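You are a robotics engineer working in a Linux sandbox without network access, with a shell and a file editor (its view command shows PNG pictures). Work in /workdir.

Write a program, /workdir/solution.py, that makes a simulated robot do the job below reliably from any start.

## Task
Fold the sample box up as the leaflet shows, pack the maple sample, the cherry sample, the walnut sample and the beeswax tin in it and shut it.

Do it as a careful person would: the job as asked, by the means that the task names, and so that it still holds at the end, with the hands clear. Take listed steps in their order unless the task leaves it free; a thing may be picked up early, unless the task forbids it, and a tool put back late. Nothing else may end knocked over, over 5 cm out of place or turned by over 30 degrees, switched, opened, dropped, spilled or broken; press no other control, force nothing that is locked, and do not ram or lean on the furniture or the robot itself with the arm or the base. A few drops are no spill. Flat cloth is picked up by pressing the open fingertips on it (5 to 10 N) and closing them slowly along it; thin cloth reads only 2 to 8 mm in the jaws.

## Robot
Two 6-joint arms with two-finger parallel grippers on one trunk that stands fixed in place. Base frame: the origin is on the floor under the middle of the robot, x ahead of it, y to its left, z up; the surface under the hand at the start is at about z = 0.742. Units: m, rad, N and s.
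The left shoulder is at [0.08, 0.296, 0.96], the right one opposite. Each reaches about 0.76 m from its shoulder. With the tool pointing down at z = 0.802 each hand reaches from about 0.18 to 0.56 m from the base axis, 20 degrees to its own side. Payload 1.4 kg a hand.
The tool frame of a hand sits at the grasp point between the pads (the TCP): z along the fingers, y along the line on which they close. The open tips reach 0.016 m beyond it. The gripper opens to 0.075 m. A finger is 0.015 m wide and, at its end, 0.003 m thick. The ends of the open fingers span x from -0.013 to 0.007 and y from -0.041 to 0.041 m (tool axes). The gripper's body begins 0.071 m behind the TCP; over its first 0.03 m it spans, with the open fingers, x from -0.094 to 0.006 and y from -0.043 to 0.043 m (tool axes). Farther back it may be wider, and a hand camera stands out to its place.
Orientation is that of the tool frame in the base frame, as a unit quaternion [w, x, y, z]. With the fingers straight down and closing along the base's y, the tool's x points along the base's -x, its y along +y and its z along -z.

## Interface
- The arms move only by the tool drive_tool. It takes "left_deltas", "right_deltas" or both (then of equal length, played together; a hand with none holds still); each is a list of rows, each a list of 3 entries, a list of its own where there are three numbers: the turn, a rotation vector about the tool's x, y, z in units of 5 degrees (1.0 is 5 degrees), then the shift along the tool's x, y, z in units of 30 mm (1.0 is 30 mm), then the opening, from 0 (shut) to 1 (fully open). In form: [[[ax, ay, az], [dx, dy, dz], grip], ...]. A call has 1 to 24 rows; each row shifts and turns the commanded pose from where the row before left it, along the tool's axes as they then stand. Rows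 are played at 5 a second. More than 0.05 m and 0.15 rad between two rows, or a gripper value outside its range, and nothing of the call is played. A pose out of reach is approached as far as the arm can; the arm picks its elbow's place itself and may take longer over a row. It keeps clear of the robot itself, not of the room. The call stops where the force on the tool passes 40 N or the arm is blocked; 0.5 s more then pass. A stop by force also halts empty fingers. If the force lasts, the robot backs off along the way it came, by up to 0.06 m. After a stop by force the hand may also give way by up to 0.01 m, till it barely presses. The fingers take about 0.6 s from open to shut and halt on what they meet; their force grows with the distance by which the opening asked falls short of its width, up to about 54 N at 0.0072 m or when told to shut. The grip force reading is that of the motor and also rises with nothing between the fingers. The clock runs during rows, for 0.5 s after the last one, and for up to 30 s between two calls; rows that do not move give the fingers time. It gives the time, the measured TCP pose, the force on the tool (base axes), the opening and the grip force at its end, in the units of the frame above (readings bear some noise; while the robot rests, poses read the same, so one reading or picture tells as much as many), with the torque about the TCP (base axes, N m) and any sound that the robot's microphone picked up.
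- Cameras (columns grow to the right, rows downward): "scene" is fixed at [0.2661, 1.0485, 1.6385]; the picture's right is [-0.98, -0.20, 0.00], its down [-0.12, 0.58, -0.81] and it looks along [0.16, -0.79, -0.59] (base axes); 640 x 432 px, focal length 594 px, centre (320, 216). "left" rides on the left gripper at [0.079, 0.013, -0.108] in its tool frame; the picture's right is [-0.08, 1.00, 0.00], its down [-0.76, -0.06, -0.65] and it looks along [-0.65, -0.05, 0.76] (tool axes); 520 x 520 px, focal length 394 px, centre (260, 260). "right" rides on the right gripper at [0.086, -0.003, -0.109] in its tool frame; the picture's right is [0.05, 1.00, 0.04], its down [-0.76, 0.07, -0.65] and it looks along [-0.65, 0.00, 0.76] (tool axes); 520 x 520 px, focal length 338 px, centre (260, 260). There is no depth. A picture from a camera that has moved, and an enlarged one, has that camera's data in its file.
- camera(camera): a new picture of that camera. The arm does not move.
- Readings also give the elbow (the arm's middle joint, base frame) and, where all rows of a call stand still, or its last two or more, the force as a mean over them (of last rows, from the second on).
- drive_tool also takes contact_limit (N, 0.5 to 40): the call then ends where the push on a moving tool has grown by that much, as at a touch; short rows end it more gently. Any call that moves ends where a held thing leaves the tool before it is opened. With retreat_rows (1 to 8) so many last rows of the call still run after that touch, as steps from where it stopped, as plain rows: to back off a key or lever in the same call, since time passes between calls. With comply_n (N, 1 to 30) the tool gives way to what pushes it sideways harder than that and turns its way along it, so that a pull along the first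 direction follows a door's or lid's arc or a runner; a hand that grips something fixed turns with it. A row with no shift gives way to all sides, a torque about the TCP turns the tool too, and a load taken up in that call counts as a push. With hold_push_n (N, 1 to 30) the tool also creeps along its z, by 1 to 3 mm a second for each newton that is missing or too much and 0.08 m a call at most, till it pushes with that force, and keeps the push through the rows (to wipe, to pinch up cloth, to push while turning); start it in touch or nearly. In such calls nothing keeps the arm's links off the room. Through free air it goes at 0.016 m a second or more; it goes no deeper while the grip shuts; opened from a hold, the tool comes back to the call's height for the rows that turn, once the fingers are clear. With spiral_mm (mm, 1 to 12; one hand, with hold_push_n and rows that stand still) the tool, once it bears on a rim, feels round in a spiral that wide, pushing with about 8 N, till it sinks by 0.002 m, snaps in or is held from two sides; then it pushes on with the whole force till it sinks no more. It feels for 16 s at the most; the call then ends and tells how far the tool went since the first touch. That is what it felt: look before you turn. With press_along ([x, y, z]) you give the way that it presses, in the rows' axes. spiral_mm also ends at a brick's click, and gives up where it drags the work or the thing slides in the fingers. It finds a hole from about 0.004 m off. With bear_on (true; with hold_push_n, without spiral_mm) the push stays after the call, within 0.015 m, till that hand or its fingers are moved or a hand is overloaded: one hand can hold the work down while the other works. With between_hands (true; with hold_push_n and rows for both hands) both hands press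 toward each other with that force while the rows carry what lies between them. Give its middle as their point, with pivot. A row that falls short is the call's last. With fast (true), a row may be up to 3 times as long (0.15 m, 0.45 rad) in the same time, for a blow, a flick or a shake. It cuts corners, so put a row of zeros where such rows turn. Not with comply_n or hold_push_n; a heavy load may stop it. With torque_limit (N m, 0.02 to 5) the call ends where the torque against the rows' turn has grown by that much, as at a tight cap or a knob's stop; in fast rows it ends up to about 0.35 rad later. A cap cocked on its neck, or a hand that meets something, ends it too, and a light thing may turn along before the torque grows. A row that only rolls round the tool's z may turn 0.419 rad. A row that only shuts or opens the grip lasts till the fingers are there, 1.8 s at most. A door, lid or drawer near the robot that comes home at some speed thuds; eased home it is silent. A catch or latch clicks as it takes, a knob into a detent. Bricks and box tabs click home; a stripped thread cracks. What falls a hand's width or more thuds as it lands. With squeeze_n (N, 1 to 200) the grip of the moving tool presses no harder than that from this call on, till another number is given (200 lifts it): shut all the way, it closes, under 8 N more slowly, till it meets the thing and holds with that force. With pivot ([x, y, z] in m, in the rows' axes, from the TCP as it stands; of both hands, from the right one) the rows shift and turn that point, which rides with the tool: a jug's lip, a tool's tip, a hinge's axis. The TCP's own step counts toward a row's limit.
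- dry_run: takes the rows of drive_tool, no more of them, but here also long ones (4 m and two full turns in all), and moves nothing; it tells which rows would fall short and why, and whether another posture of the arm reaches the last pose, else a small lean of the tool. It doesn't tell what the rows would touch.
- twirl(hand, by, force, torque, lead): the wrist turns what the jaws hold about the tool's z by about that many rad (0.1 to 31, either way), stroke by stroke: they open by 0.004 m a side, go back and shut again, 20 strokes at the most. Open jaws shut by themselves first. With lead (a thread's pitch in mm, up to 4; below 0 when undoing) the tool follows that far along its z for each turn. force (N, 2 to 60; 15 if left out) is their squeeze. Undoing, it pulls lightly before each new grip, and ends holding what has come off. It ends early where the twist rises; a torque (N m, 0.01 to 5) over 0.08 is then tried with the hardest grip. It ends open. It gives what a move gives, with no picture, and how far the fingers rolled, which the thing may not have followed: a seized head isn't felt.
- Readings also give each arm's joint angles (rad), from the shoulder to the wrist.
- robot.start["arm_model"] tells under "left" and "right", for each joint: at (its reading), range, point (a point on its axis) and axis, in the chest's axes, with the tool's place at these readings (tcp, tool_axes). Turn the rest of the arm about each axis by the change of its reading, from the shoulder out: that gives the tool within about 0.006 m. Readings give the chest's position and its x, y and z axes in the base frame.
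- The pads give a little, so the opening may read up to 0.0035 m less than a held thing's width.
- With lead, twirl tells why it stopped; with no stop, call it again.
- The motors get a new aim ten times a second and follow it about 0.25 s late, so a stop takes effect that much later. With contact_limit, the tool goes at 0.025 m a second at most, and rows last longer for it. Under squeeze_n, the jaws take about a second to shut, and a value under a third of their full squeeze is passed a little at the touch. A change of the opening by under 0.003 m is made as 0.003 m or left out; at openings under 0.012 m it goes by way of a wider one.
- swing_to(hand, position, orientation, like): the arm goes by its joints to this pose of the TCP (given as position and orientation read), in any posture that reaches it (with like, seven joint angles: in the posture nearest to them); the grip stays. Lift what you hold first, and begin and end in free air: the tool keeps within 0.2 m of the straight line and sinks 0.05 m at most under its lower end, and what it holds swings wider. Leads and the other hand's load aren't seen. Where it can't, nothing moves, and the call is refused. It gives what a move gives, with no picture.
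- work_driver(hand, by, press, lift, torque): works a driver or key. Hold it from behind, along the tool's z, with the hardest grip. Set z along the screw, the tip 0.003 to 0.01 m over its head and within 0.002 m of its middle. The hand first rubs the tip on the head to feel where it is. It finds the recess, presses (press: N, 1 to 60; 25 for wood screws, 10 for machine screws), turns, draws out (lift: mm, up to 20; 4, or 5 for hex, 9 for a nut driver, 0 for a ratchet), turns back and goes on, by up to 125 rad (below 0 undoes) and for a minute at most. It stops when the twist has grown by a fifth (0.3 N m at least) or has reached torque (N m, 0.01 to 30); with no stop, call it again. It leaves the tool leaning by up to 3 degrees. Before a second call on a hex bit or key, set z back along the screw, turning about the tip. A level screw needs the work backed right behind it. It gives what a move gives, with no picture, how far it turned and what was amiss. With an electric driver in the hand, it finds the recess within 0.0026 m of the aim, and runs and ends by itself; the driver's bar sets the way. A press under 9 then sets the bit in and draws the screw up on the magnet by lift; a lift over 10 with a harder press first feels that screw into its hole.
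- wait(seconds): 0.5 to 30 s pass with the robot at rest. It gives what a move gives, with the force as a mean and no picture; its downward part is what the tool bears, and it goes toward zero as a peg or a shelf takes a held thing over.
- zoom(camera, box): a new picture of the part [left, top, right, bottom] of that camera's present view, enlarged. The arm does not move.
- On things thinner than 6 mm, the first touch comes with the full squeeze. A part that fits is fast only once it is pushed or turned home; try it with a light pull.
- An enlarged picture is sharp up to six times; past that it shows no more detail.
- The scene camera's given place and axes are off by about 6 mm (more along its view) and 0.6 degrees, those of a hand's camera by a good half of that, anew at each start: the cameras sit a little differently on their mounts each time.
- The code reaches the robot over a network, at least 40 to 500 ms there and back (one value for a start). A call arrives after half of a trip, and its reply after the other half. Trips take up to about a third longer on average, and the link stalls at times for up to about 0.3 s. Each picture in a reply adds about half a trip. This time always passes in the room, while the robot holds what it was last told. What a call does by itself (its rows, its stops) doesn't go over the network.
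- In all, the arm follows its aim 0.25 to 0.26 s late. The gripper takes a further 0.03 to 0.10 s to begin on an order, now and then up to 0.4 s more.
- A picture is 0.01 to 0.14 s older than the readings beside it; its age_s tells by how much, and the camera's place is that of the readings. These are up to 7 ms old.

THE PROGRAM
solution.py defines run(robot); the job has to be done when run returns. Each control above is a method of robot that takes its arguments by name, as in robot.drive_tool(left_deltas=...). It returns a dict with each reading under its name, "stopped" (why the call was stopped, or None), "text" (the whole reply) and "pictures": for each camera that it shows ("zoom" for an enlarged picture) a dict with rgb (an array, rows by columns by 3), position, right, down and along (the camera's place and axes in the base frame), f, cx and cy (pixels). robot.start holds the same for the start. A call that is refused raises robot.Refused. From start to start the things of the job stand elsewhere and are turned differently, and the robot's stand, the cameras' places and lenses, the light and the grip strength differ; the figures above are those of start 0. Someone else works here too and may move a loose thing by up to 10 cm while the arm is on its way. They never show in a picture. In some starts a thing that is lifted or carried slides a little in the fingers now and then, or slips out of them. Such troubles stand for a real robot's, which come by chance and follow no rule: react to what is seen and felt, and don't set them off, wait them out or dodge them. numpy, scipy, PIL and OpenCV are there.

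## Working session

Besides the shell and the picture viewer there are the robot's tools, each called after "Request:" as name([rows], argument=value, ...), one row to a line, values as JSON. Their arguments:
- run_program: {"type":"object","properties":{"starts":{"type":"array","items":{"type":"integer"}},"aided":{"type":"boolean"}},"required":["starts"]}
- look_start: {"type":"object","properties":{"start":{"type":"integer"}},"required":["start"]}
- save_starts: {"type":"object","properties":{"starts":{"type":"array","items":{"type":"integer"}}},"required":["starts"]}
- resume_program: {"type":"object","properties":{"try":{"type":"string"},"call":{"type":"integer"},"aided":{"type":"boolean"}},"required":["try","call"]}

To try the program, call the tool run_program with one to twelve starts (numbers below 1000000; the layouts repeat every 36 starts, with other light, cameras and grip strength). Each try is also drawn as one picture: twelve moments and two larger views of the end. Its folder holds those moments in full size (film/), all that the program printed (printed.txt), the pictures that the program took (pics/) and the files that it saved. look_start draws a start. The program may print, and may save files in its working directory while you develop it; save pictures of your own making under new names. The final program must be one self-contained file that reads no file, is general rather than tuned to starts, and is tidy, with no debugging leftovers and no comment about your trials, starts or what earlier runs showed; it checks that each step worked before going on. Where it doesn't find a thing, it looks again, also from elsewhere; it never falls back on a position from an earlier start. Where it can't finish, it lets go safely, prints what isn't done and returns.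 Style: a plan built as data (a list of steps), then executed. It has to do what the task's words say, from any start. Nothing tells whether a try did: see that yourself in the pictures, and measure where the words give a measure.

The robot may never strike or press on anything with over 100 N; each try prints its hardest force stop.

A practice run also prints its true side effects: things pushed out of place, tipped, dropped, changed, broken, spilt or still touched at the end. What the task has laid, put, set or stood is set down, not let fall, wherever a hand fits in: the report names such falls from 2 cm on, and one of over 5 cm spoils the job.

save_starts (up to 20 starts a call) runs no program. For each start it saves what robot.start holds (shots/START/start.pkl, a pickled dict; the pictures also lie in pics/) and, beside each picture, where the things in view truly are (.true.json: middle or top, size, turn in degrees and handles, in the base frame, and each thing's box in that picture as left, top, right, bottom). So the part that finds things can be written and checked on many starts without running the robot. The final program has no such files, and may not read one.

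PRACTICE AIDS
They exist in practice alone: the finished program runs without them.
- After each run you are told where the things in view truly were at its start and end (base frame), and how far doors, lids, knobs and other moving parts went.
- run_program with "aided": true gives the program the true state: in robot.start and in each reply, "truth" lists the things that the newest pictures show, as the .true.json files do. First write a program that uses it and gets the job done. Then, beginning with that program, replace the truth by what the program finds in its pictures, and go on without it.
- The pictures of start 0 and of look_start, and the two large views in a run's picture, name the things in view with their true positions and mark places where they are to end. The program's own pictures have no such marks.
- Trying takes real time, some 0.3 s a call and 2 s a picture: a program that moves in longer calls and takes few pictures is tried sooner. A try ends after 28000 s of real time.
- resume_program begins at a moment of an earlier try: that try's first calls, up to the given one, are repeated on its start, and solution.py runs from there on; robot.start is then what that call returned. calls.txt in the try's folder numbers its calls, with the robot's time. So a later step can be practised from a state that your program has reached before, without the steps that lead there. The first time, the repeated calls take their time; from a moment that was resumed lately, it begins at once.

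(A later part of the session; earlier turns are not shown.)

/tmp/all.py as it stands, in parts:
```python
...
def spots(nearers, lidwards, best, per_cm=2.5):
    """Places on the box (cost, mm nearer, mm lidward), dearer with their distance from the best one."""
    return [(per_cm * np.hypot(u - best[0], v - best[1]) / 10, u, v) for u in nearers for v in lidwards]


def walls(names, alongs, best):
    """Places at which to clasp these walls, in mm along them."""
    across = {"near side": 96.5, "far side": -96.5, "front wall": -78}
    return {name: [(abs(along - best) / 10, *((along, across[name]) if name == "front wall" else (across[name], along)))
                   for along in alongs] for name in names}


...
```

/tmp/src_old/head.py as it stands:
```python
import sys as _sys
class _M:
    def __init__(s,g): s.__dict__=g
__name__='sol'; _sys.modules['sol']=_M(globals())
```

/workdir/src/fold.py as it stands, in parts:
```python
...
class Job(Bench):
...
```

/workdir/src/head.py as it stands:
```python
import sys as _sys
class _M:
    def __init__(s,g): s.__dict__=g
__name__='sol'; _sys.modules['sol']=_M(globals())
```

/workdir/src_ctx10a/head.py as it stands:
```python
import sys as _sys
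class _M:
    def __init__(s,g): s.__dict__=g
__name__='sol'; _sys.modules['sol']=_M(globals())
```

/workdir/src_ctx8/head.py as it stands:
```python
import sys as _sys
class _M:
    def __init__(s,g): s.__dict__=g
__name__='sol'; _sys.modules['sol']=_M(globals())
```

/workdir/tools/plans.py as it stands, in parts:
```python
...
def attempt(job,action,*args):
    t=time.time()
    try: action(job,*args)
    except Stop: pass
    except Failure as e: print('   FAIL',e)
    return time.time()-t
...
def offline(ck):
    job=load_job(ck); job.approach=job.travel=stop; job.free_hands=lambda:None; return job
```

```bash
cd /workdir && cat src/pack.py src/carton.py
```

```text
    # ------------------------------------------------------------ handling the things to pack

    def workplace(self, station):
        """The pose of the box at a station."""
        (frontward, least, from_rim), near = STATIONS[station], self.carton.near
        ahead = next(x for x in np.arange(least, 1, CELL)
                     if self.tabletop.from_rim[tuple(cells(np.array([(x, -0.1), (x, 0.1)])).T)].min() > from_rim or x > 0.55)
        return pose(turn(EZ, 90 + 90 * near), (ahead, near * frontward, self.carton.place[2, 3]))

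    def hand_for(self, name):
        return HANDS[int(self.items[name].place[1, 3] < 0)]

    def update_items(self, views):
        """Moves the known things to where these pictures show them; tells which were seen."""
        def unlike(pair):
            known, seen = self.items[pair[0]], pair[1]
            return min(known.distance(seen), 0.05) / 0.25 + np.linalg.norm(np.log(known.colour / seen.colour))

        matched = {}
        for name, item in sorted(itertools.product(self.items, self.items_in(views)), key=unlike):
            if (name not in matched and name not in self.packed and item not in matched.values()
                    and item.is_round == self.items[name].is_round and unlike((name, item)) < 0.7):
                print('    seen', name, (item.place[:2, 3] - self.items[name].place[:2, 3]) * 1000, '%.2f' % unlike((name, item)), item.size[0] * 1000 // 1) #D
                matched[name], self.items[name].place = item, item.place
        return list(matched)

    def find_item(self, name):
        """Looks for a thing from above its last place, then all over the table."""
        hand, point = self.hand_for(name), self.items[name].place[:3, 3]
        self.viewpoint(hand, point, self.rig.arms[hand].chain.points[0] - point)
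        if name in self.update_items([self.rig.look(hand)]):
            return
        self.park(other_hand(hand))
        for hands, jitter in (([hand], 0), ([other_hand(hand)], 0), (HANDS, 0.25)):
            if name in self.update_items(self.overview(hands, jitter)):
                return
        raise Failure(f"the {name} isn't found")

    def plan_carry(self, hand, name, places):
        """Picks one of the places (cost, pose) and a grasp, as the tool's pose in the thing's frame, that suits it."""
        item, options = self.items[name], []
        neighbours = [other.block() for other in self.items.values() if other is not item]
        for heading, lean in itertools.product(range(0, 360, 30 if item.is_round else 180), range(-50, 31, 10)):
            R = turn(EZ, heading) @ tool_axes(-EZ, EX) @ turn(EY, lean)
            grasp = tip_at(R, (0.005 + 0.005 * abs(R[2, 0])) * EZ)
            taking = [item.place @ grasp @ STAND_OFF, item.place @ grasp, raised(item.place @ grasp, 0.04)]
            tips = np.column_stack([apply(taking[1], [TIP + side * (item.size[1] / 2 + 0.01) * EY for side in (1, -1)]), [0.003] * 2])
            crowding = max(0, 0.004 - min(block.clearance(tips) for block in neighbours)) * 1e4
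            if self.postures(hand, taking):
                options += [Option(cost + abs(lean) / 2 + crowding, taking + [raised(place @ grasp, 0.07), place @ grasp], (grasp, place))
                            for cost, place in places]
        option = self.choose(hand, options, item.size[1], but=[*self.items, *ROLLED, "near back ear", "far back ear"])
        return option.postures, *option.detail

    def take(self, name, places):
        """Picks a thing up and carries it to above one of the places. Gives the hand, the grasp and that place."""
        item, rig = self.items[name], self.rig
        for _ in range(5):
            hand, expected = self.hand_for(name), item.place
            self.park(other_hand(hand))
            try:
                postures, grasp, place = self.plan_carry(hand, name, places)
            except Failure:
                self.draw_closer(hand, name)
                continue
            self.set_gap(hand, 0.075)
            self.travel(hand, postures[0])
            if name not in self.update_items([rig.look(hand)]):
                self.find_item(name)
            item.place = min((item.place @ pose(turn(EZ, angle)) for angle in range(0, 360, 1 if item.is_round else 180)),
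                             key=lambda turned: abs(difference(expected, turned)[5]))
            if np.linalg.norm(difference(expected, item.place) * (1, 1, 0, 0, 0, 0.1)) > 0.025:
                continue
            self.travel(hand, postures[0])
            T, wide = item.place @ grasp, min(0.075, item.size[1] + 0.022)
            rig.move({hand: [Goal(raised(T, 0.03), opening=wide), Goal(T)]}, speed=0.08)
            self.settle(hand, Goal(T), 0.002)
            rig.move({hand: Goal(rig.aim(hand), opening=0)}, rest=5, squeeze_n=22)
            grasp = pose(None, EY * -apply(inverse(item.place) @ rig.tool(hand), TIP)) @ inverse(item.place) @ rig.tool(hand)
            rig.move({hand: Goal(raised(T, 0.04))}, speed=0.08)
            print('    took', name, 'gap %.1f' % (rig.gap(hand) * 1000), apply(grasp, TIP) * 1000) #D
            if self.grips(hand, name):
                rig.arms[hand].held = item.balls(inverse(grasp))
                self.carried = name
                self.travel(hand, postures[3])
                return hand, grasp, place
        raise Failure(f"the {name} can't be picked up")

    def grips(self, hand, name):
        return abs(self.rig.gap(hand) - self.items[name].size[1]) < 0.008

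    def put(self, name, hand, grasp, place, spare):
        """Lowers the held thing onto a place, opens the jaws by so much and rises."""
        rig, T = self.rig, place @ grasp
        rig.move({hand: Goal(raised(T, 0.06))}, speed=0.08)
        self.settle(hand, Goal(raised(T, 0.06)))
        lowered = raised(rig.aim(hand), -0.0615)
        if not self.grips(hand, name):
            raise Failure(f"the {name} has slipped out of the fingers")
        rig.move({hand: [Goal(raised(lowered, 0.02)), Goal(lowered, rows=3)]}, speed=0.05)
        s1(self, hand, tag='put') #D
        rig.move({hand: [Goal(lowered, opening=rig.gap(hand) + spare), Goal(lowered, rows=5), Goal(raised(lowered, 0.07))]},
                 speed=0.06, squeeze_n=200)
        self.items[name].place, self.carried, rig.arms[hand].held = place, None, np.zeros((0, 4))

    def draw_closer(self, hand, name):
        """Drags a thing that is too far off for a grasp toward the shoulder, with the fingertips on its top."""
        item, rig = self.items[name], self.rig
        home = (rig.arms[hand].chain.points[0] - item.place[:3, 3]) * (1, 1, 0)
        spot = apply(item.place, item.size * (0.25 * (item.place[:3, 0] @ unit(home)), 0, 1))
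        options = []
        for aside, length in itertools.product(range(-45, 46, 15), (0.06, 0.1, 0.14)):
            pull = turn(EZ, aside) @ unit(home)
            track = np.vstack([item.balls(pose(None, pull * length * share) @ item.place) for share in (0.33, 0.67, 1)])
            room = min(thing.clearance(track - (0, 0, 0.008, 0)) for thing in self.low_things([name])[1:] + [self.tabletop])
            options.append((abs(np.linalg.norm(home - pull * length) - 0.45) + 10 * max(0, 0.012 - room), aside, pull * length))
        pull = min(options)[2]
        options = [Option(cost, [tip_at(R, point) for point in (spot + 0.03 * EZ, spot, spot + pull, spot + pull + 0.05 * EZ)])
                   for cost, R in self.leanings(hand, spot, 60)]
        option = self.choose(hand, options, but=[name])
        self.approach(hand, option, 0)
        _, first, last, above = option.poses
        force = 3 * unit(pull) - 7 * EZ
        rig.move({hand: [Goal(first), Goal(first, -7 * EZ, TIP), Goal(first, force, TIP), Goal(last, force, TIP), Goal(last), Goal(above)]}, speed=0.05)
        print('    dragged', name, pull * 1000) #D
        item.place = pose(None, pull) @ item.place
        self.find_item(name)

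    def clear_bench(self):
        """Sets the things to pack down within easy reach and out of the way of the folding."""
        places = [*map(self.workplace, STATIONS)]
        needed = [Block(place, (-0.06, -0.24, -1), (0.06, 0.38, 1)) for place in places[1:]]
        places += [blend(self.carton.place, places[0], share) for share in (0.15, 0.4, 0.7)]
        needed += [Block(place, (-u, front, -1), (u, back, 1)) for place in places
                   for u, front, back in ((0.16, -0.16, 0.28), (0.11, -0.21, 0.345))]

        def reach(name, point):
            return np.linalg.norm((point - self.rig.arms[self.hand_for(name)].chain.points[0])[:2])

        def in_the_way(name, place, margin):
            return min(block.clearance(self.items[name].balls(place)) for block in needed) < margin

        def free_spots(name, heading, margin):
            item, others, spots = self.items[name], self.low_things([name])[1:], []
            for point in GROUND[42::3, ::2].reshape(-1, 3) + self.table * EZ:
                place = pose(turn(EZ, heading), point)
                if (0.22 < reach(name, point) < 0.54 and self.tabletop.room(item.corners(place)) > 0.008 + margin
                        and not in_the_way(name, place, margin)
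                        and min(thing.clearance(item.balls(place)) for thing in others) > 0.016 + margin):
                    spots.append((100 * (abs(point[1]) + abs(point[0] - 0.33)), place))
            return [(cost, place @ pose(turn(EZ, angle))) for cost, place in sorted(spots, key=lambda spot: spot[0])[:100:10]
                    for angle in range(0, 360, 90 if item.is_round else 180)]

        tended = set()
        for _ in range(8):
            names = [name for name, item in self.items.items() if in_the_way(name, item.place, -0.02 * (name in tended))
                     or reach(name, item.place[:3, 3]) > 0.48 and name not in tended]
            if not names:
                return
            name = min(names, key=lambda name: reach(name, self.items[name].place[:3, 3]))
            spots = free_spots(name, 0, 0.012) or sum((free_spots(name, heading, 0) for heading in (0, 45, 90, 135)), [])
            if spots:
                self.put(name, *self.take(name, spots), 0.018)
                print('  staged', name, self.items[name].place[:2, 3] * 1000) #D
            tended.add(name)
        raise Failure("the things to pack stay in the way")


# ---------------------------------------------------------------- the box

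def both_halves(*corners):
    return [(-u, v) for u, v in corners[::-1]] + list(corners)


# The blank in mm; u across, v toward the lid. Name: (parent, point on the crease, way out from it, outline).
MIDDLE_PANELS = {
    "base": (None, (0, 0), (0, 1), both_halves((96.5, -81.5), (96.5, 81.5))),
    "front wall": ("base", (0, -81.5), (0, -1), both_halves((98, -132.5), (98, -81.5))),
    "wall top": ("front wall", (0, -132.5), (0, -1), both_halves((93.5, -139.5), (93.5, -132.5))),
    "inner wall": ("wall top", (0, -139.5), (0, -1), both_halves((91, -187.3), (93.5, -139.5))),
    "back wall": ("base", (0, 81.5), (0, 1), both_halves((96.7, 81.5), (96.7, 132.5))),
    "lid": ("back wall", (0, 132.5), (0, 1), both_halves((92, 132.5), (92, 285.5))),
    "flap": ("lid", (0, 285.5), (0, 1), both_halves((87.5, 285.5), (76, 328)))}
PAIRED_PANELS = {
    "side": ("base", (96.5, 0), (1, 0), [(96.5, -78), (147.5, -78), (147.5, 78), (96.5, 78)]),
    "front ear": ("side", (96.5, -78), (0, -1), [(99.5, -78), (99.5, -137), (135.5, -137), (145.5, -117), (145.5, -78)]),
    "back ear": ("side", (96.5, 78), (0, 1), [(99.5, 78), (99.5, 137), (135.5, 137), (145.5, 117), (145.5, 78)]),
    "wing": ("lid", (92, 209), (1, 0),
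             [(92, 138.5), (103, 142), (115, 151.5), (126, 167), (135, 186), (135, 262), (92, 278.7)])}


class Panel:
    """A stiff piece of the blank, in the flat blank's frame."""

    def __init__(self, parent, crease, out, outline, mirror=1):
        self.parent = parent
        self.crease, self.out = vec(mirror * crease[0], crease[1], 0) / 1000, vec(mirror * out[0], out[1], 0)
        self.axis = np.cross(self.out, EZ)
        self.corners = np.array([(mirror * u, v, 0) for u, v in outline]) / 1000
        self.length = np.max((self.corners - self.crease) @ self.out)
        normals, levels, marks, ways = [EZ, -EZ], [CARD / 2] * 2, [], []
        for a, b in zip(self.corners, np.roll(self.corners, -1, axis=0)):
            normal = unit(np.cross(b - a, EZ))
            normals.append(normal * np.sign(normal @ (a - self.corners.mean(axis=0))))
            levels.append(normals[-1] @ a)
            count = int(np.linalg.norm(b - a) / 0.0065)
            for share in (np.arange(count) + 0.5) / count:
                marks += [a + (b - a) * share + face * CARD / 2 * EZ for face in (1, -1)]
                ways += [unit(b - a)] * 2
        self.normals, self.levels, self.marks, self.ways = map(np.array, (normals, levels, marks, ways))


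class Carton:
    """The box: where its base lies and how far each crease is bent, in degrees."""

    def __init__(self, place):
        self.place = place
        self.near = 1 if place[0, 0] < 0 else -1
        self.panels = {name: Panel(*shape) for name, shape in MIDDLE_PANELS.items()}
        for word, mirror in (("near", self.near), ("far", -self.near)):
            for name, (parent, *shape) in PAIRED_PANELS.items():
                self.panels[f"{word} {name}"] = Panel(f"{word} side" if parent == "side" else parent, *shape, mirror)
        self.angles = dict.fromkeys(self.panels, 0.0)
        self.locked = set()

    def way(self, nearer, lidward, up):
        return self.place[:3, :3] @ vec(self.near * nearer, lidward, up)

    def at(self, nearer, lidward, up):
        """A point given in mm from the middle of the base."""
        return self.place[:3, 3] + self.way(nearer, lidward, up) / 1000

    def measure(self, point):
        """The reverse of at."""
        return apply(inverse(self.place), point) * (1000 * self.near, 1000, 1000)

    def frames(self, changes=None):
        angles, frames = {**self.angles, **(changes or {})}, {None: self.place}
        for name, panel in self.panels.items():
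            frames[name] = frames[panel.parent] @ about(panel.crease, turn(panel.axis, angles[name]))
        return frames

    def carried_by(self, *names):
        names = list(names)
        for other, panel in self.panels.items():
            if panel.parent in names:
                names.append(other)
        return names

    def solids(self):
        frames = self.frames()
        return [apply(frames[name], panel.corners) for name, panel in self.panels.items()]

    def corners(self):
        return np.vstack(self.solids())

    def blocks(self, changes=None, but=()):
        frames = self.frames(changes)
        return [Block(frames[name], panel.corners.min(axis=0) - CARD / 2 * EZ, panel.corners.max(axis=0) + CARD / 2 * EZ)
                for name, panel in self.panels.items() if name not in but]

    def trace(self, frames, eye, rays):
        """For each ray, the depth at which it meets the card, and what it meets: 2 a face, 1 a cut edge, 0 nothing."""
        depth, kind = np.full(len(rays), 9.0), np.zeros(len(rays), int)
        for name, panel in self.panels.items():
            slope = rays @ frames[name][:3, :3] @ panel.normals.T + 1e-12
            reach = (panel.levels - panel.normals @ apply(inverse(frames[name]), eye)) / slope
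            entries = np.where(slope < 0, reach, -9.0)
            entry = entries.max(axis=1)
            hit = (entry > 0) & (entry < np.where(slope > 0, reach, 9.0).min(axis=1)) & (entry < depth)
            depth[hit], kind[hit] = entry[hit], 1 + (entries[hit].argmax(axis=1) < 2)
        return depth, kind

    def edges(self, view, frames, names):
        """The visible marks on these panels' edges: panel, point, pixel, ways along and across, brighter side."""
        owners = np.concatenate([[name] * len(self.panels[name].marks) for name in names])
        points = np.vstack([apply(frames[name], self.panels[name].marks) for name in names])
        ways = np.vstack([self.panels[name].ways @ frames[name][:3, :3].T for name in names])
        pixels, depth = view.pixels(points), apply(inverse(view.place), points)[:, 2]
        along = view.pixels(points + 0.001 * ways) - pixels
        keep = view.shows(pixels) & (depth > 0.03) & (np.linalg.norm(along, axis=1) * depth > 3e-4 * view.f)
        owners, points, pixels, depth, along = (part[keep] for part in (owners, points, pixels, depth, along))
        across = along[:, ::-1] * (1, -1) / np.linalg.norm(along, axis=1, keepdims=True)
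        (depth_a, kind_a), (depth_b, kind_b) = (
            self.trace(frames, view.place[:3, 3], view.rays(pixels + side * across)) for side in (-0.7, 0.7))
        keep = (np.minimum(depth_a, depth_b) > depth - 0.004) & ((kind_a != kind_b) | (np.abs(depth_a - depth_b) > 0.012))
        return [part[keep] for part in (owners, points, pixels, along, across, np.sign(kind_a - kind_b))]

    def contrast(self, view, edges, offsets):
        """How much each mark looks like its edge at these offsets (pixels) across it."""
        _, _, pixels, along, across, sign = edges
        steps = np.concatenate([offsets - 1, offsets + 1])
        line = pixels[:, None] + across[:, None] * steps[:, None]
        before, after = np.split(sum(sample(view.brown, line + along[:, None] * run) for run in range(-3, 4)) / 7, 2, axis=1)
        change = (before - after) / (before + after + 20)
        return np.where(sign[:, None] == 0, np.abs(change), change * sign[:, None])

    def search(self, views, name, candidates, panels):
        """Sets a crease to the angle at which the pictures bear out these panels' edges best."""
        scores = -0.002 * np.abs(candidates - self.angles[name])
        for k, angle in enumerate(candidates):
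            for view in views:
                edges = self.edges(view, self.frames({name: angle}), panels)
                if len(edges[0]):
                    contrast = self.contrast(view, edges, np.arange(-2.0, 2.1)).max(axis=1)
                    scores[k] += np.sum(np.clip(contrast, 0, 0.11) - 0.065)
        self.angles[name] = float(candidates[np.argmax(np.convolve(np.pad(scores, 1, "edge"), [0.5, 1, 0.5], "valid"))])

    def shift(self, views, names, reach):
        """Moves the model over the table to where the pictures' card-coloured parts are."""
        frames, middle = self.frames(), self.at(0, 40, 0)
        step = max(0.003, reach / 15)
        steps = step * np.arange(-round(reach / step), round(reach / step) + 1)
        angles = 333 * steps
        moves = np.array([(x, y, 0) for x in steps for y in steps])
        scores = -0.1 * np.abs(angles)[:, None] - 40 * np.linalg.norm(moves, axis=1)
        for view in views:
            _, points, pixels, _, across, _ = self.edges(view, frames, names)
            inward = across * 2 * step * view.f / apply(inverse(view.place), points)[:, 2:]
            ahead, behind = (self.trace(frames, view.place[:3, 3], view.rays(pixels + k * inward))[1] > 0 for k in (1, -1))
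            inward, points = (inward * np.where(ahead, 1, -1)[:, None])[ahead != behind], points[ahead != behind]
            card = np.clip(view.warmth, -0.04, 0.14)
            for k, angle in enumerate(angles if len(points) else ()):
                pixels = view.pixels(apply(about(middle, turn(EZ, angle)), points) + moves[:, None])
                fit = sum(sample(card, pixels + run * inward) - sample(card, pixels - run * inward) for run in (0.4, 1))
                scores[k] += np.sum(np.where(view.shows(pixels), fit, 0.2), axis=1)
        k, move = np.unravel_index(scores.argmax(), scores.shape)
        self.place = pose(None, moves[move]) @ about(middle, turn(EZ, angles[k])) @ self.place

    def track(self, views, unsure, reach):
        """Finds the box again; unsure gives the span of angles in which to look for the creases that were worked."""
        sure = [name for name in self.panels if not any(name in self.carried_by(other) for other in unsure)]
        self.shift(views, sure, reach)
        if reach > 0.05:
            self.shift(views, sure, 0.021)
        self.refine(views, sure, (), (0.008, 0.005, 0.003, 0.002))
        for k, (name, (low, high)) in enumerate(unsure.items()):
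            later = [moved for other in list(unsure)[k + 1:] for moved in self.carried_by(other)]
            self.search(views, name, np.arange(low, high + 1, 1.5), [moved for moved in self.carried_by(name) if moved not in later])
        tally = self.refine(views, list(self.panels), unsure, (0.004, 0.003))
        astray = [name for name, (fitting, sought) in tally.items() if name not in (*unsure, *self.locked)
                  and abs(self.angles[name]) > 5 and fitting < 0.4 * sought - 4]
        for name in astray:
            self.search(views, name, self.angles[name] + np.arange(-24, 25, 1.5), self.carried_by(name))
        return self.refine(views, list(self.panels), (*unsure, *astray), (0.002, 0.0015))

    def refine(self, views, names, unsure, searches):
        """Fits place and angles to the edges. Tells for each panel how many marks fit and how many were looked for."""
        creases = list(self.panels)[1:]
        loose = [4 if name in unsure else 0.001 if name in self.locked else 0.3 if max(abs(self.angles[name]), self.angles[self.panels[name].parent]) < 1 else 0.8
                 for name in creases]
        spread = np.concatenate([[0.01, 0.01, 0.05], np.radians(loose)] + [
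            np.repeat((0.004, 0.003) if view.camera == "scene" else (0.001, 0.005), 3) for view in views])
        total = np.zeros(len(spread))
        for search in searches:
            frames, rows, gaps, tally = self.frames(), [np.diag(1 / spread)], [-total / spread], {}
            for k, view in enumerate(views):
                edges = owners, points, pixels, _, across, _ = self.edges(view, frames, names)
                if not len(owners):
                    continue
                scale = view.f / apply(inverse(view.place), points)[:, 2]
                window = np.maximum(search * scale, 2.0)
                offsets = np.arange(-np.ceil(window.max()), np.ceil(window.max()) + 0.1, 0.25)
                contrast = self.contrast(view, edges, offsets) * np.maximum(1 - 0.5 * (offsets / window[:, None]) ** 4, 0)
                gap, noise = offsets[contrast.argmax(axis=1)], np.maximum(0.0006 * scale, 0.7)
                weight = np.clip(contrast.max(axis=1) / 0.06 - 0.5, 0, 1) / (1 + (2 * gap / window) ** 2) / noise
                motions = [EX + 0 * points, EY + 0 * points, np.cross(EZ, points - self.place[:3, 3])]
                for name in creases:
                    panel, T = self.panels[name], frames[name]
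                    motions.append(np.cross(T[:3, :3] @ panel.axis, points - apply(T, panel.crease))
                                   * np.isin(owners, self.carried_by(name))[:, None])
                for other in range(len(views)):
                    motions += [-(other == k) * (axis + 0 * points) for axis in np.eye(3)]
                    motions += [-(other == k) * np.cross(axis, points - view.place[:3, 3]) for axis in np.eye(3)]
                slopes = np.sum((view.pixels(points + 1e-5 * np.array(motions)) - pixels) * across, axis=2).T * 1e5
                rows.append(slopes * weight[:, None])
                gaps.append(gap * weight)
                fits = (contrast.max(axis=1) > 0.05) & (np.abs(gap) < 1.7 * noise)
                for name in self.panels:
                    tally[name] = tally.get(name, 0) + vec(fits[owners == name].sum(), np.sum(owners == name))
            step = np.linalg.lstsq(np.vstack(rows), np.concatenate(gaps), rcond=None)[0]
            total += step
            self.place = pose(rot(EZ * step[2]) @ self.place[:3, :3], self.place[:3, 3] + (*step[:2], 0))
            for name, change in zip(creases, step[3:]):
                self.angles[name] += np.degrees(change)
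            for view, change in zip(views, step[3 + len(creases):].reshape(-1, 6)):
                view.place = pose(rot(change[3:]) @ view.place[:3, :3], view.place[:3, 3] + change[:3])
        return {name: tally.get(name, vec(0, 0)) for name in self.panels}
```

```bash
cd /workdir && ./out 100 250 | grep -v "^    *~\|^    [a-z].*(.*)$" | sed -E 's/(fw|iw|lfe|rfe|ls|rs|wt)=(8[0-9]|9[0-9])[.0-9]* //g' | cut -c1-190 | sed -n '/STEP 17/,$p' | head -80; cat tools/plans.py; cat exp/c2.py
```

```text
STEP 17 start the flap
   work cost 58 room 1.00 at (98 30 28) lean 30 z (-5 50) q (50 19 116 19 71 -38) q3>69  0.9
   hold cost 0 room 1.00 at (-0 304 2) lean 0 z (-0 0) q (-1 31 110 36 89 -4) q3>106 apart 95 total 59 
    lag 0.9
  [423] watch wt=85(80.8)[20/28] iw=94(98.3)[9/17] fit 256/305 moved [ 2. -1.] -0.0 err [-4.  0.  3.] tilt 0
     r aim [98.1 41.  73.1] is [99.  34.3 66. ] F [ 0.5 -0.3 -5.8] push [ 0.2 -0.1  3.7] g2.6
10 bw=-7 lbe=79.5 lid=-1.8 lf=11.3 box [0.398, 0.003, 0.788] 2.0 tilt 3
     r aim [ 98.1  59.7 115.6] is [ 99.4  49.1 109.2] F [-0.3 -1.2 -2.6] push [0.4 1.1 2.6] g2.9
20 bw=-11.8 lbe=79.4 lid=-4.5 lf=23.6 box [0.398, 0.015, 0.835] 2.0 tilt 7
     r aim [ 98.1  85.6 154.2] is [ 99.5  72.9 146.4] F [ 5.3 -7.7 -4.6] push [0.4 1.1 2.8] g2.9
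30 bw=-11.4 lbe=79.2 lid=-4.5 lf=33.2 box [0.397, 0.034, 0.879] 2.0 tilt 17
     r aim [ 98.1 117.7 187.7] is [ 99.3 104.3 181.5] F [ 3.1 -4.6 -3.4] push [0.3 1.6 2.2] g2.9
40 bw=-10.5 lbe=79 lid=-4.5 lf=43.2 box [0.396, 0.061, 0.922] 2.0 tilt 28
  [430] lever: bw=-10.5 lbe=78.9 lid=-4.5 lf=45.5 rbe=77.8 box [0.396, 0.068, 0.93] 2.0 tilt 31
  [437] watch wt=85(80.8)[27/39] iw=94(98.3)[13/25] flap=16(16.9)[131/133] fit 426/502 moved [1. 1.] 0.6 err [-6.  0.  3.] tilt 0
CHECKPOINT s17 call 437 clock 1118.8
   (85 s) lbe=78.9 lf=16.9 rbe=77.8 box [0.402, 0.0, 0.746] 3.0 tilt 0
STEP 18 start the near wing
   work cost 37 room 0.55 at (-98 10 28) lean 20 z (4 34) q (25 57 57 60 69 114) q3>57  0
   hold cost 4 room 1.00 at (114 225 2) lean 0 z (-0 0) q (28 12 138 26 89 -41) q3>134 apart 64 total 41 
    lag 0
  [443] watch wt=85(80.8)[50/80] iw=94(98.3)[27/54] fit 345/431 moved [-0.  1.] -0.1 err [-6.  1.  3.] tilt 0
     r aim [-89.8  10.   60.5] is [-90.7   8.9  57.6] F [-9.9  3.6 -2.8] push [ 0.4 -0.5  2.4] g2.4
10 llw=8.6 lf=16.9 rbe=77.8 box [0.4, 0.0, 0.763] 3.0 tilt 9
     r aim [-76.5  10.   91.1] is [-77.6   9.   89.3] F [-9.2  3.7 -4.5] push [ 0.7 -0.6  2.4] g2.4
20 lbe=78.9 llw=17.6 lid=1.7 lf=16.9 rbe=77.8 box [0.396, 0.0, 0.78] 3.0 tilt 19
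     r aim [-58.2  10.  119. ] is [-59.8   8.6 117.5] F [-7.5  3.3 -3.6] push [ 0.9 -0.7  2.4] g2.4
30 lbe=78.9 llw=26.6 lid=1.9 lf=16.9 rbe=77.8 box [0.389, -0.001, 0.795] 2.0 tilt 29
     r aim [-35.2  10.  143.3] is [-38.    8.2 140.6] F [-0.4  0.1  0.8] push [ 1.6 -1.5  3. ] g2.4
40 lbe=78.9 llw=35.6 lid=1.8 lf=16.9 rbe=77.8 box [0.38, -0.001, 0.808] 2.0 tilt 39
  [450] lever: lbe=78.9 llw=45.3 lid=1.9 lf=16.9 rbe=77.8 box [0.367, -0.002, 0.82] 2.0 tilt 49
  [457] watch wt=85(80.8)[36/56] iw=94(98.3)[16/36] nwing=22(21.1)[56/57] fit 387/458 moved [-1. -1.] 0.8 err [-7.  1.  3.] tilt 0
CHECKPOINT s18 call 457 clock 1167.7
   (66 s) lbe=78.9 llw=21.1 lf=16.9 rbe=77.8 box [0.403, -0.002, 0.746] 3.0 tilt 0
STEP 19 start the far wing
   work cost 39 room 1.00 at (45 -78 28) lean 10 z (-17 1) q (35 27 102 43 94 32) q3>62  0.9
   hold cost 4 room 1.00 at (-114 225 2) lean 0 z (-0 0) q (13 53 71 53 89 -45) q3>67 apart 160 total 44 
    lag 0.9
  [462] watch wt=85(80.8)[56/108] iw=94(98.3)[8/50] fit 339/520 moved [ 4. -7.] 0.2 err [-3. -5.  3.] tilt 0
     r aim [ 35.5 -78.2  51.8] is [ 40.5 -71.9  46.4] F [ 1.3  2.  -4.7] push [ 0.  -1.3  4.8] g9.6
10 lid=6.7 lf=16.9 rbe=77.8 rlw=3 box [0.404, -0.002, 0.761] 4.0 tilt 4
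     r aim [ 22.  -78.2  73.4] is [ 32.3 -71.9  64. ] F [ 3.1  2.3 -4.5] push [-0.4 -1.6  6.4] g10.3
20 bw=-6.1 lid=10.4 lf=16.9 rbe=77.8 rlw=6.3 wt=79.9 box [0.409, -0.002, 0.773] 4.0 tilt 8
     r aim [  4.9 -78.2  92.4] is [ 21.4 -72.6  77.9] F [ 4.2  2.8 -7. ] push [-1.3 -1.4  7.8] g10.6
30 bw=-7 lid=12.8 lf=16.9 rbe=77.8 rlw=9.5 wt=79.6 box [0.416, -0.003, 0.782] 5.0 tilt 11
     r aim [-15.2 -78.2 108. ] is [  1.1 -74.3  94.8] F [-1.3  3.2 -4.1] push [-1.9 -1.   6.4] g12.2
40 bw=-3.5 lid=11.8 lf=16.9 rbe=77.8 rlw=14.2 wt=79.5 box [0.429, -0.006, 0.793] 7.0 tilt 17
  [469] lever: bw=-2.4 lbe=78.9 lid=12.2 lf=16.9 rbe=77.8 rlw=20.2 wt=79.5 box [0.44, -0.006, 0.804] 8.0 tilt 23
  [476] watch wt=85(80.1)[76/120] iw=94(99.0)[0/49] fwing=7(7.5)[62/62] fit 466/654 moved [ 4. -3.] 0.8 err [-4. -3.  3.] tilt 0
Traceback (most recent call last):
  File "solution.py", line 2315, in run
  File "solution.py", line 2356, in main
  File "solution.py", line 2349, in steps
  File "solution.py", line 1852, in lever
sol.Failure: the far wing stays flat
exec(open('/workdir/tools/lib.py').read()); exec('def tell'+open('/workdir/src/dev.py').read().split('def tell')[1].split('\ndef ')[0])
class Stop(Exception): pass
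def stop(*a,**k): raise Stop
STATES=[{'near side':88,'near front ear':-20,'near back ear':-20},{'far side':90,'far front ear':-37,'far back ear':-37},{'far front ear':82},{'near front ear':82},dict.fromkeys((*ROLLED,'far front ear','near front ear','near side'),90),{'far back ear':82},{'near back ear':82},{'near wing':97},{'far wing':97},{'flap':72}]
def staged(k,front,x=0.4,yaw=0):
    job=load_job('076/s3'); job.items={}
    for a in job.rig.arms.values(): a.errors=ERROR_USUAL.copy(); a.adrift=False
    job.carton.place=job.workplace(front); job.carton.place[0,3]=x; job.carton.place=job.carton.place@pose(turn(EZ,yaw))
    for s in STATES[:k]: job.carton.angles.update(s)
    job.approach=job.travel=stop; return job
def attempt(job,action,*args):
    t=time.time()
    try: action(job,*args)
    except Stop: pass
    except Failure as e: print('   FAIL',e)
    return time.time()-t
if _name=='__main__' and len(sys.argv)>1:
  for k in eval(sys.argv[1]):
    words,action,*args=PLAN[k+4]
    for front in eval(sys.argv[2]):
        print(words,front); t=attempt(staged(k,*np.atleast_1d(front)),action,*args)
        if t>8: print('   %.0f s'%t)
def offline(ck):
    job=load_job(ck); job.approach=job.travel=stop; job.free_hands=lambda:None; return job


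def main(spy):
  job=restore(spy,'099/pried','099:372'); job.rig.clicks=2; job.check_roll('right'); checkpoint(job,'s13'); steps(job,14,20)
```

```bash
cd /workdir && cat > /tmp/t1.py <<'EOF'
_name='x'
exec(open('/workdir/tools/plans.py').read())
P=spots((-114, -122), (200, 225, 250), (-105, 215), 2)
for al in [(-45,),(-20,),(10,),(40,),(62,)]:
    print(al); attempt(offline('100/s18'), Job.lever, "front", "far wing", P, walls(["near side"], al, 20), 50)
EOF
python3 /tmp/t1.py; ./out 098 250 | grep -A12 "STEP 7" | cut -c1-190
```

```text
(-45,)
   work cost 42 room 1.00 at (98 -45 28) lean 3 z (-6 -0) q (51 27 102 48 91 -41) q3>63  0.9
   hold cost 4 room 1.00 at (-114 225 2) lean 0 z (-0 0) q (13 53 71 53 89 -45) q3>67 apart 112 total 47 
(-20,)
   work cost 42 room 1.00 at (98 -20 28) lean 11 z (-6 17) q (51 23 106 40 84 -42) q3>68  0.9
   hold cost 4 room 1.00 at (-114 225 2) lean 0 z (-0 0) q (13 53 71 53 89 -45) q3>67 apart 116 total 47 
(10,)
   work cost 44 room 1.00 at (98 10 28) lean 11 z (-6 17) q (54 28 100 42 85 -39) q3>59  0.9
   hold cost 4 room 1.00 at (-114 225 2) lean 0 z (-0 0) q (13 53 71 53 89 -45) q3>67 apart 88 total 48 
(40,)
   work cost 48 room 1.00 at (98 40 28) lean 20 z (-5 34) q (54 26 104 32 78 -38) q3>65  0.9
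   hold cost 4 room 1.00 at (-114 225 2) lean 0 z (-0 0) q (13 53 71 53 89 -45) q3>67 apart 78 total 52 
(62,)
   work cost 56 room 1.00 at (98 62 28) lean 20 z (-5 34) q (56 29 99 34 79 -36) q3>58  0.9
   hold cost 4 room 1.00 at (-114 225 2) lean 0 z (-0 0) q (13 53 71 53 89 -45) q3>67 apart 57 total 61 
```

```bash
cd /workdir && for r in 097 098; do ./out $r 250 | grep -v "^    *~" | grep -A14 "start the far side" | cut -c1-170; done
```

```text
(no output)
```

```bash
cd /workdir && cat out; ls runs | tail -8; grep -n "lag" runs/098*/printed.txt | head; grep -B3 -A14 "lag 0" runs/098*/printed.txt | cut -c1-170 | head -40
```

```text
#!/bin/bash
date; d=$(ls -d /workdir/runs/* | sort -V | tail -1); echo $d; cut -c1-${2:-220} $d/printed.txt | head -n -1 | tail -${1:-80}
093_start39
094_start39
095_start39
096_start39
097_start39
098_start39
099_start39
100_start39
4:    lag 0.6
53:    lag 0.9
STEP 7 start the far side
   work cost 33 room 1.00 at (98 -62 28) lean 11 z (-6 17) q (21 3 136 33 81 110) q3>88  0.6
   hold cost 22 room 1.00 at (-128 30 2) lean 20 z (-27 -21) q (32 57 66 33 87 83) q3>63 apart 33 total 55 
    lag 0.6
  [245] watch  fit 307/354 moved [-2.  1.] -0.0 err [-6. -1.  3.] tilt 0
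     r aim [ 93.4 -62.   61.5] is [ 92.4 -62.3  61.7] F [-0.4 -0.8 -4.9] push [-0.1  0.5  0.7] g2.6
10 bw=3 lbe=-22.2 ls=80.1 rs=10.3 box [0.4, -0.068, 0.764] 1.0 tilt 10
     r aim [ 82.8 -62.   93.9] is [ 81.7 -63.3  93.7] F [ 4.1 -0.1 -2.8] push [-0.1  0.8  0.5] g2.6
20 bw=5.7 lbe=-22.2 ls=74.3 rs=20 box [0.404, -0.068, 0.78] 2.0 tilt 20
     r aim [ 66.6 -62.  124.2] is [ 66.7 -63.8 123.3] F [ 2.7  0.3 -2.7] push [0.3 0.4 1.3] g2.6
30 bw=8.6 lbe=-22.2 ls=68.1 rs=29.6 box [0.411, -0.068, 0.795] 2.0 tilt 30
     r aim [ 45.4 -62.  151.4] is [ 46.2 -63.7 148.4] F [ 4.8  0.6 -4.8] push [ 0.2 -0.   2.2] g2.6
40 bw=12 lbe=-22.2 ls=63.6 rs=38.6 box [0.42, -0.067, 0.808] 2.0 tilt 39
  [252] lever: bw=13.9 lbe=-22.2 ls=61.5 rs=42.9 box [0.426, -0.067, 0.815] 2.0 tilt 44
  [259] watch nfe=-17(-6.5)[3/21] fs=19(18.2)[43/43] fit 437/493 moved [-1. -0.] 0.5 err [-7. -1.  3.] tilt 0
CHECKPOINT s7 call 259 clock 640.8
   (80 s) lbe=-22.2 lfe=-6.5 ls=85.9 rs=18.2 box [0.398, -0.068, 0.746] 2.0 tilt 0
STEP 8 fold up the far side
--
STEP 12 start the front wall
   work cost 50 room 1.00 at (100 62 28) lean 21 z (-10 -34) q (56 17 116 22 82 -37) q3>66  0.9
   hold cost 21 room 0.96 at (-0 -138 2) lean 20 z (9 33) q (-1 37 107 42 70 72) q3>105 apart 39 total 71 
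    lag 0.9
  [331] watch  fit 406/456 moved [ 1. -1.] -0.0 err [-6. -1.  3.] tilt 0
     l aim [99.6 51.8 62. ] is [99.9 55.2 60.1] F [ 0.5 -0.3 -3.9] push [ 0.  -0.3  1.9] g2.9
10 fw=-1.9 iw=5.8 lbe=-21.3 lfe=80.1 ls=83.8 rfe=81.1 rs=86.4 wt=4.9 box [0.393, -0.07, 0.769] 1.0 tilt 9
     l aim [99.6 35.7 93.8] is [100.1  40.8  90.5] F [ 0.4  2.6 -3.9] push [ 0.6 -0.4  2.4] g2.9
20 iw=10 lbe=-14.8 lfe=79.9 ls=83.5 rfe=80.9 rs=86.4 wt=8.8 box [0.393, -0.075, 0.79] 1.0 tilt 19
     l aim [ 99.6  14.4 122.3] is [100.3  22.  116.9] F [ 3.1  7.9 -4.7] push [ 0.4 -0.8  2.9] g2.9
30 fw=2.5 iw=13.9 lbe=-12 lfe=79.7 ls=83.9 rfe=80.7 rs=86.4 wt=12.4 box [0.393, -0.083, 0.81] 1.0 tilt 29
     l aim [ 99.6 -11.6 146.6] is [100.3  -0.4 141.4] F [-0.2  2.5 -3.6] push [ 0.2 -1.3  2.5] g2.9
40 fw=3.5 iw=20.9 lbe=-10.9 lfe=79.5 ls=84.3 rfe=80.5 rs=86.4 wt=13.8 box [0.393, -0.095, 0.828] 1.0 tilt 38
  [338] lever: fw=4.6 iw=29.7 lbe=-10.9 lfe=79.3 ls=85 rfe=80.3 rs=86.4 wt=14 box [0.393, -0.11, 0.846] 1.0 tilt 48
  [345] watch wt=14(1.3)[4/4] iw=0(12.3)[88/101] nfe=85(79.3)[18/28] fit 526/599 moved [ 3. -4.] 0.3 err [-6. -0.  3.] tilt 0
CHECKPOINT s12 call 345 clock 865.2
   (88 s) iw=12.3 lbe=-16.8 lfe=79.3 ls=83.1 rfe=80.3 rs=86.4 box [0.397, -0.073, 0.746] 1.0 tilt 0
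STEP 13 roll the front wall over the ears and lock it
```

```bash
cd /workdir && cat > /tmp/t1.py <<'EOF'
_name='x'
exec(open('/workdir/tools/plans.py').read())
P=spots((-114, -122), (200, 225, 250), (-105, 215), 2)
for al in [(-45,),(0,),(45,),(70,)]:
  for lags in [(0,),(0.15,),(0.3,)]:
    print(al,lags); attempt(offline('100/s18'), Job.lever, "front", "far wing", P, walls(["front wall"], al, 20), 50, lags)
EOF
python3 /tmp/t1.py | grep -v hold
```

```text
(-45,) (0,)
   FAIL the hands have no room to work together
(-45,) (0.15,)
   FAIL the hands have no room to work together
(-45,) (0.3,)
   work cost 106 room 0.32 at (-45 -78 28) lean 40 z (-64 1) q (35 23 115 5 109 27) q3>46  0.3
(0,) (0,)
   FAIL the hands have no room to work together
(0,) (0.15,)
   work cost 78 room 1.00 at (0 -78 28) lean 40 z (-64 1) q (39 17 125 4 111 30) q3>38  0.15
(0,) (0.3,)
   work cost 60 room 1.00 at (0 -78 28) lean 40 z (-64 1) q (39 17 125 4 111 30) q3>58  0.3
(45,) (0,)
   FAIL the hands have no room to work together
(45,) (0.15,)
   work cost 78 room 0.64 at (45 -78 28) lean 40 z (-64 1) q (44 10 133 4 114 35) q3>50  0.15
(45,) (0.3,)
   work cost 67 room 0.87 at (45 -78 28) lean 30 z (-50 1) q (41 14 123 18 106 35) q3>43  0.3
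(70,) (0,)
   FAIL the hands have no room to work together
(70,) (0.15,)
   FAIL the hands have no room to work together
(70,) (0.3,)
   work cost 96 room 0.04 at (70 -78 28) lean 30 z (-50 1) q (43 10 127 18 107 37) q3>48  0.3
```

```bash
cd /workdir && cat > /tmp/t1.py <<'EOF'
_name='x'
exec(open('/workdir/tools/plans.py').read())
P=spots((-114, -122), (200, 225, 250), (-105, 215), 2)
for x in (0.395,0.44):
 for al in [(-45,),(0,),(40,)]:
  for lags in [(0,),(0.2,)]:
    job=offline('100/s18'); job.carton.place[0,3]=x
    print(x,al,lags); attempt(job, Job.lever, "front", "far wing", P, walls(["near side"], al, 20), 44, lags)
EOF
python3 /tmp/t1.py | grep -v hold
```

```text
0.395 (-45,) (0,)
   FAIL the hands have no room to work together
0.395 (-45,) (0.2,)
   work cost 80 room 0.37 at (98 -45 28) lean 40 z (-4 64) q (34 8 134 12 57 -52) q3>64  0.2
0.395 (0,) (0,)
   FAIL the hands have no room to work together
0.395 (0,) (0.2,)
   work cost 55 room 1.00 at (98 -0 28) lean 40 z (-4 64) q (41 13 129 8 60 -44) q3>59  0.2
0.395 (40,) (0,)
   FAIL the hands have no room to work together
0.395 (40,) (0.2,)
   work cost 64 room 1.00 at (98 40 28) lean 40 z (-4 64) q (47 17 123 7 63 -39) q3>52  0.2
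0.44 (-45,) (0,)
   FAIL the hands have no room to work together
0.44 (-45,) (0.2,)
   FAIL the hands have no room to work together
0.44 (0,) (0,)
   FAIL the hands have no room to work together
0.44 (0,) (0.2,)
   FAIL the hands have no room to work together
0.44 (40,) (0,)
   FAIL the hands have no room to work together
0.44 (40,) (0.2,)
   FAIL the hands have no room to work together
```

```bash
cd /workdir && cat tools/lib.py | head -40; ls shots | head -80 | tr '\n' ' '; ls tools
```

```text
import pickle,glob,json,time,sys
_name=__name__; exec(open('/workdir/src/head.py').read())
_src=''.join(open(f'/workdir/src/{_f}').read() for _f in open('/workdir/src/ORDER').read().split()); open('/tmp/all.py','w').write(_src); exec(compile(_src,'/tmp/all.py','exec'))
sys.modules['sol']=sys.modules['__main__']
np.set_printoptions(precision=2,suppress=True,linewidth=200)
def truth_of(s):
    T={}
    for c in ['scene','left','right']:
        for t in json.load(open(f'/workdir/shots/{s}/pics/000_{c}.true.json'))['things']: T[t['name']]=t
    return T
class Fake:
    def __init__(s,start): s.start=start
def start_of(s): return pickle.load(open(f'/workdir/shots/{s}/start.pkl','rb'))
class Kinematic:
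    """Stand-in robot: perfect tracking, no pictures."""
    Refused=RuntimeError
    def __init__(s,start,last=None):
        s.start=start; s.r=dict(last or start); s.ch={h:Chain(start,h) for h in HANDS}; s.T={h:read_pose(s.r,h) for h in HANDS}; s.q={h:read_joints(s.r,h) for h in HANDS}; s.trace=[]
    def drive_tool(s,**kw):
        r=dict(s.r); n=0
        for h in HANDS:
            for a,d,g in kw.get(h+'_deltas',[]):
                a=np.radians(5)*np.array(a); d=0.03*np.array(d); assert np.linalg.norm(a)<=0.15 and np.linalg.norm(d)<=0.05,(a,d)
                s.T[h]=s.T[h]@pose(rot(a),d); s.q[h],e=s.ch[h].solve(s.T[h],s.q[h]); r[h+'_finger_gap']=g*0.075
                n=len(kw[h+'_deltas'])
            r[h+'_position']=s.T[h][:3,3]; r[h+'_orientation']=np.roll(Rotation.from_matrix(s.T[h][:3,:3]).as_quat(),1); r[h+'_joint angles']=np.insert(s.q[h],2,0); r[h+'_mean force']=[0,0,0]
        r['clock']+=n*0.2+0.8; s.r=r; return r
from PIL import Image, ImageDraw
def tname(c,n):
    n=n.replace('near','right' if c.near>0 else 'left').replace('far','left' if c.near>0 else 'right')
    return n.replace('wing','lid wing').replace('flap','lid flap')
def overlay(c,v,sc=1.0,txt=''):
    im=Image.fromarray(v.rgb.astype(np.uint8)); im=im.resize((int(im.width*sc),int(im.height*sc)),Image.LANCZOS); d=ImageDraw.Draw(im)
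    e=c.edges(v,c.frames(),c.panels)
    for p,s in zip((e[2]+.5)*sc-.5,e[5]): d.rectangle([p[0]-.5,p[1]-.5,p[0]+.6,p[1]+.6],fill=(0,255,0) if s else (0,255,255))
    d.text((3,3),txt,fill='yellow'); return im
def montage(ims,cols,path='/tmp/m.png'):
    w=max(i.width for i in ims);h=max(i.height for i in ims); M=Image.new('RGB',(w*cols,h*((len(ims)+cols-1)//cols)))
    for k,i in enumerate(ims): M.paste(i,((k%cols)*w,(k//cols)*h))
    M.save(path)
0 1 10 11 12 13 14 15 16 17 18 19 2 20 21 22 23 24 25 26 27 28 29 3 30 31 32 33 34 35 3603 38 4 48 5 6 7 8 9 calfit.py
calls.py
dry.py
ed.py
edges.pkl
edges.py
lib.py
mont.py
over.py
plans.py
show.py
stage.py
trace.py
watch.py
wstat.py
```

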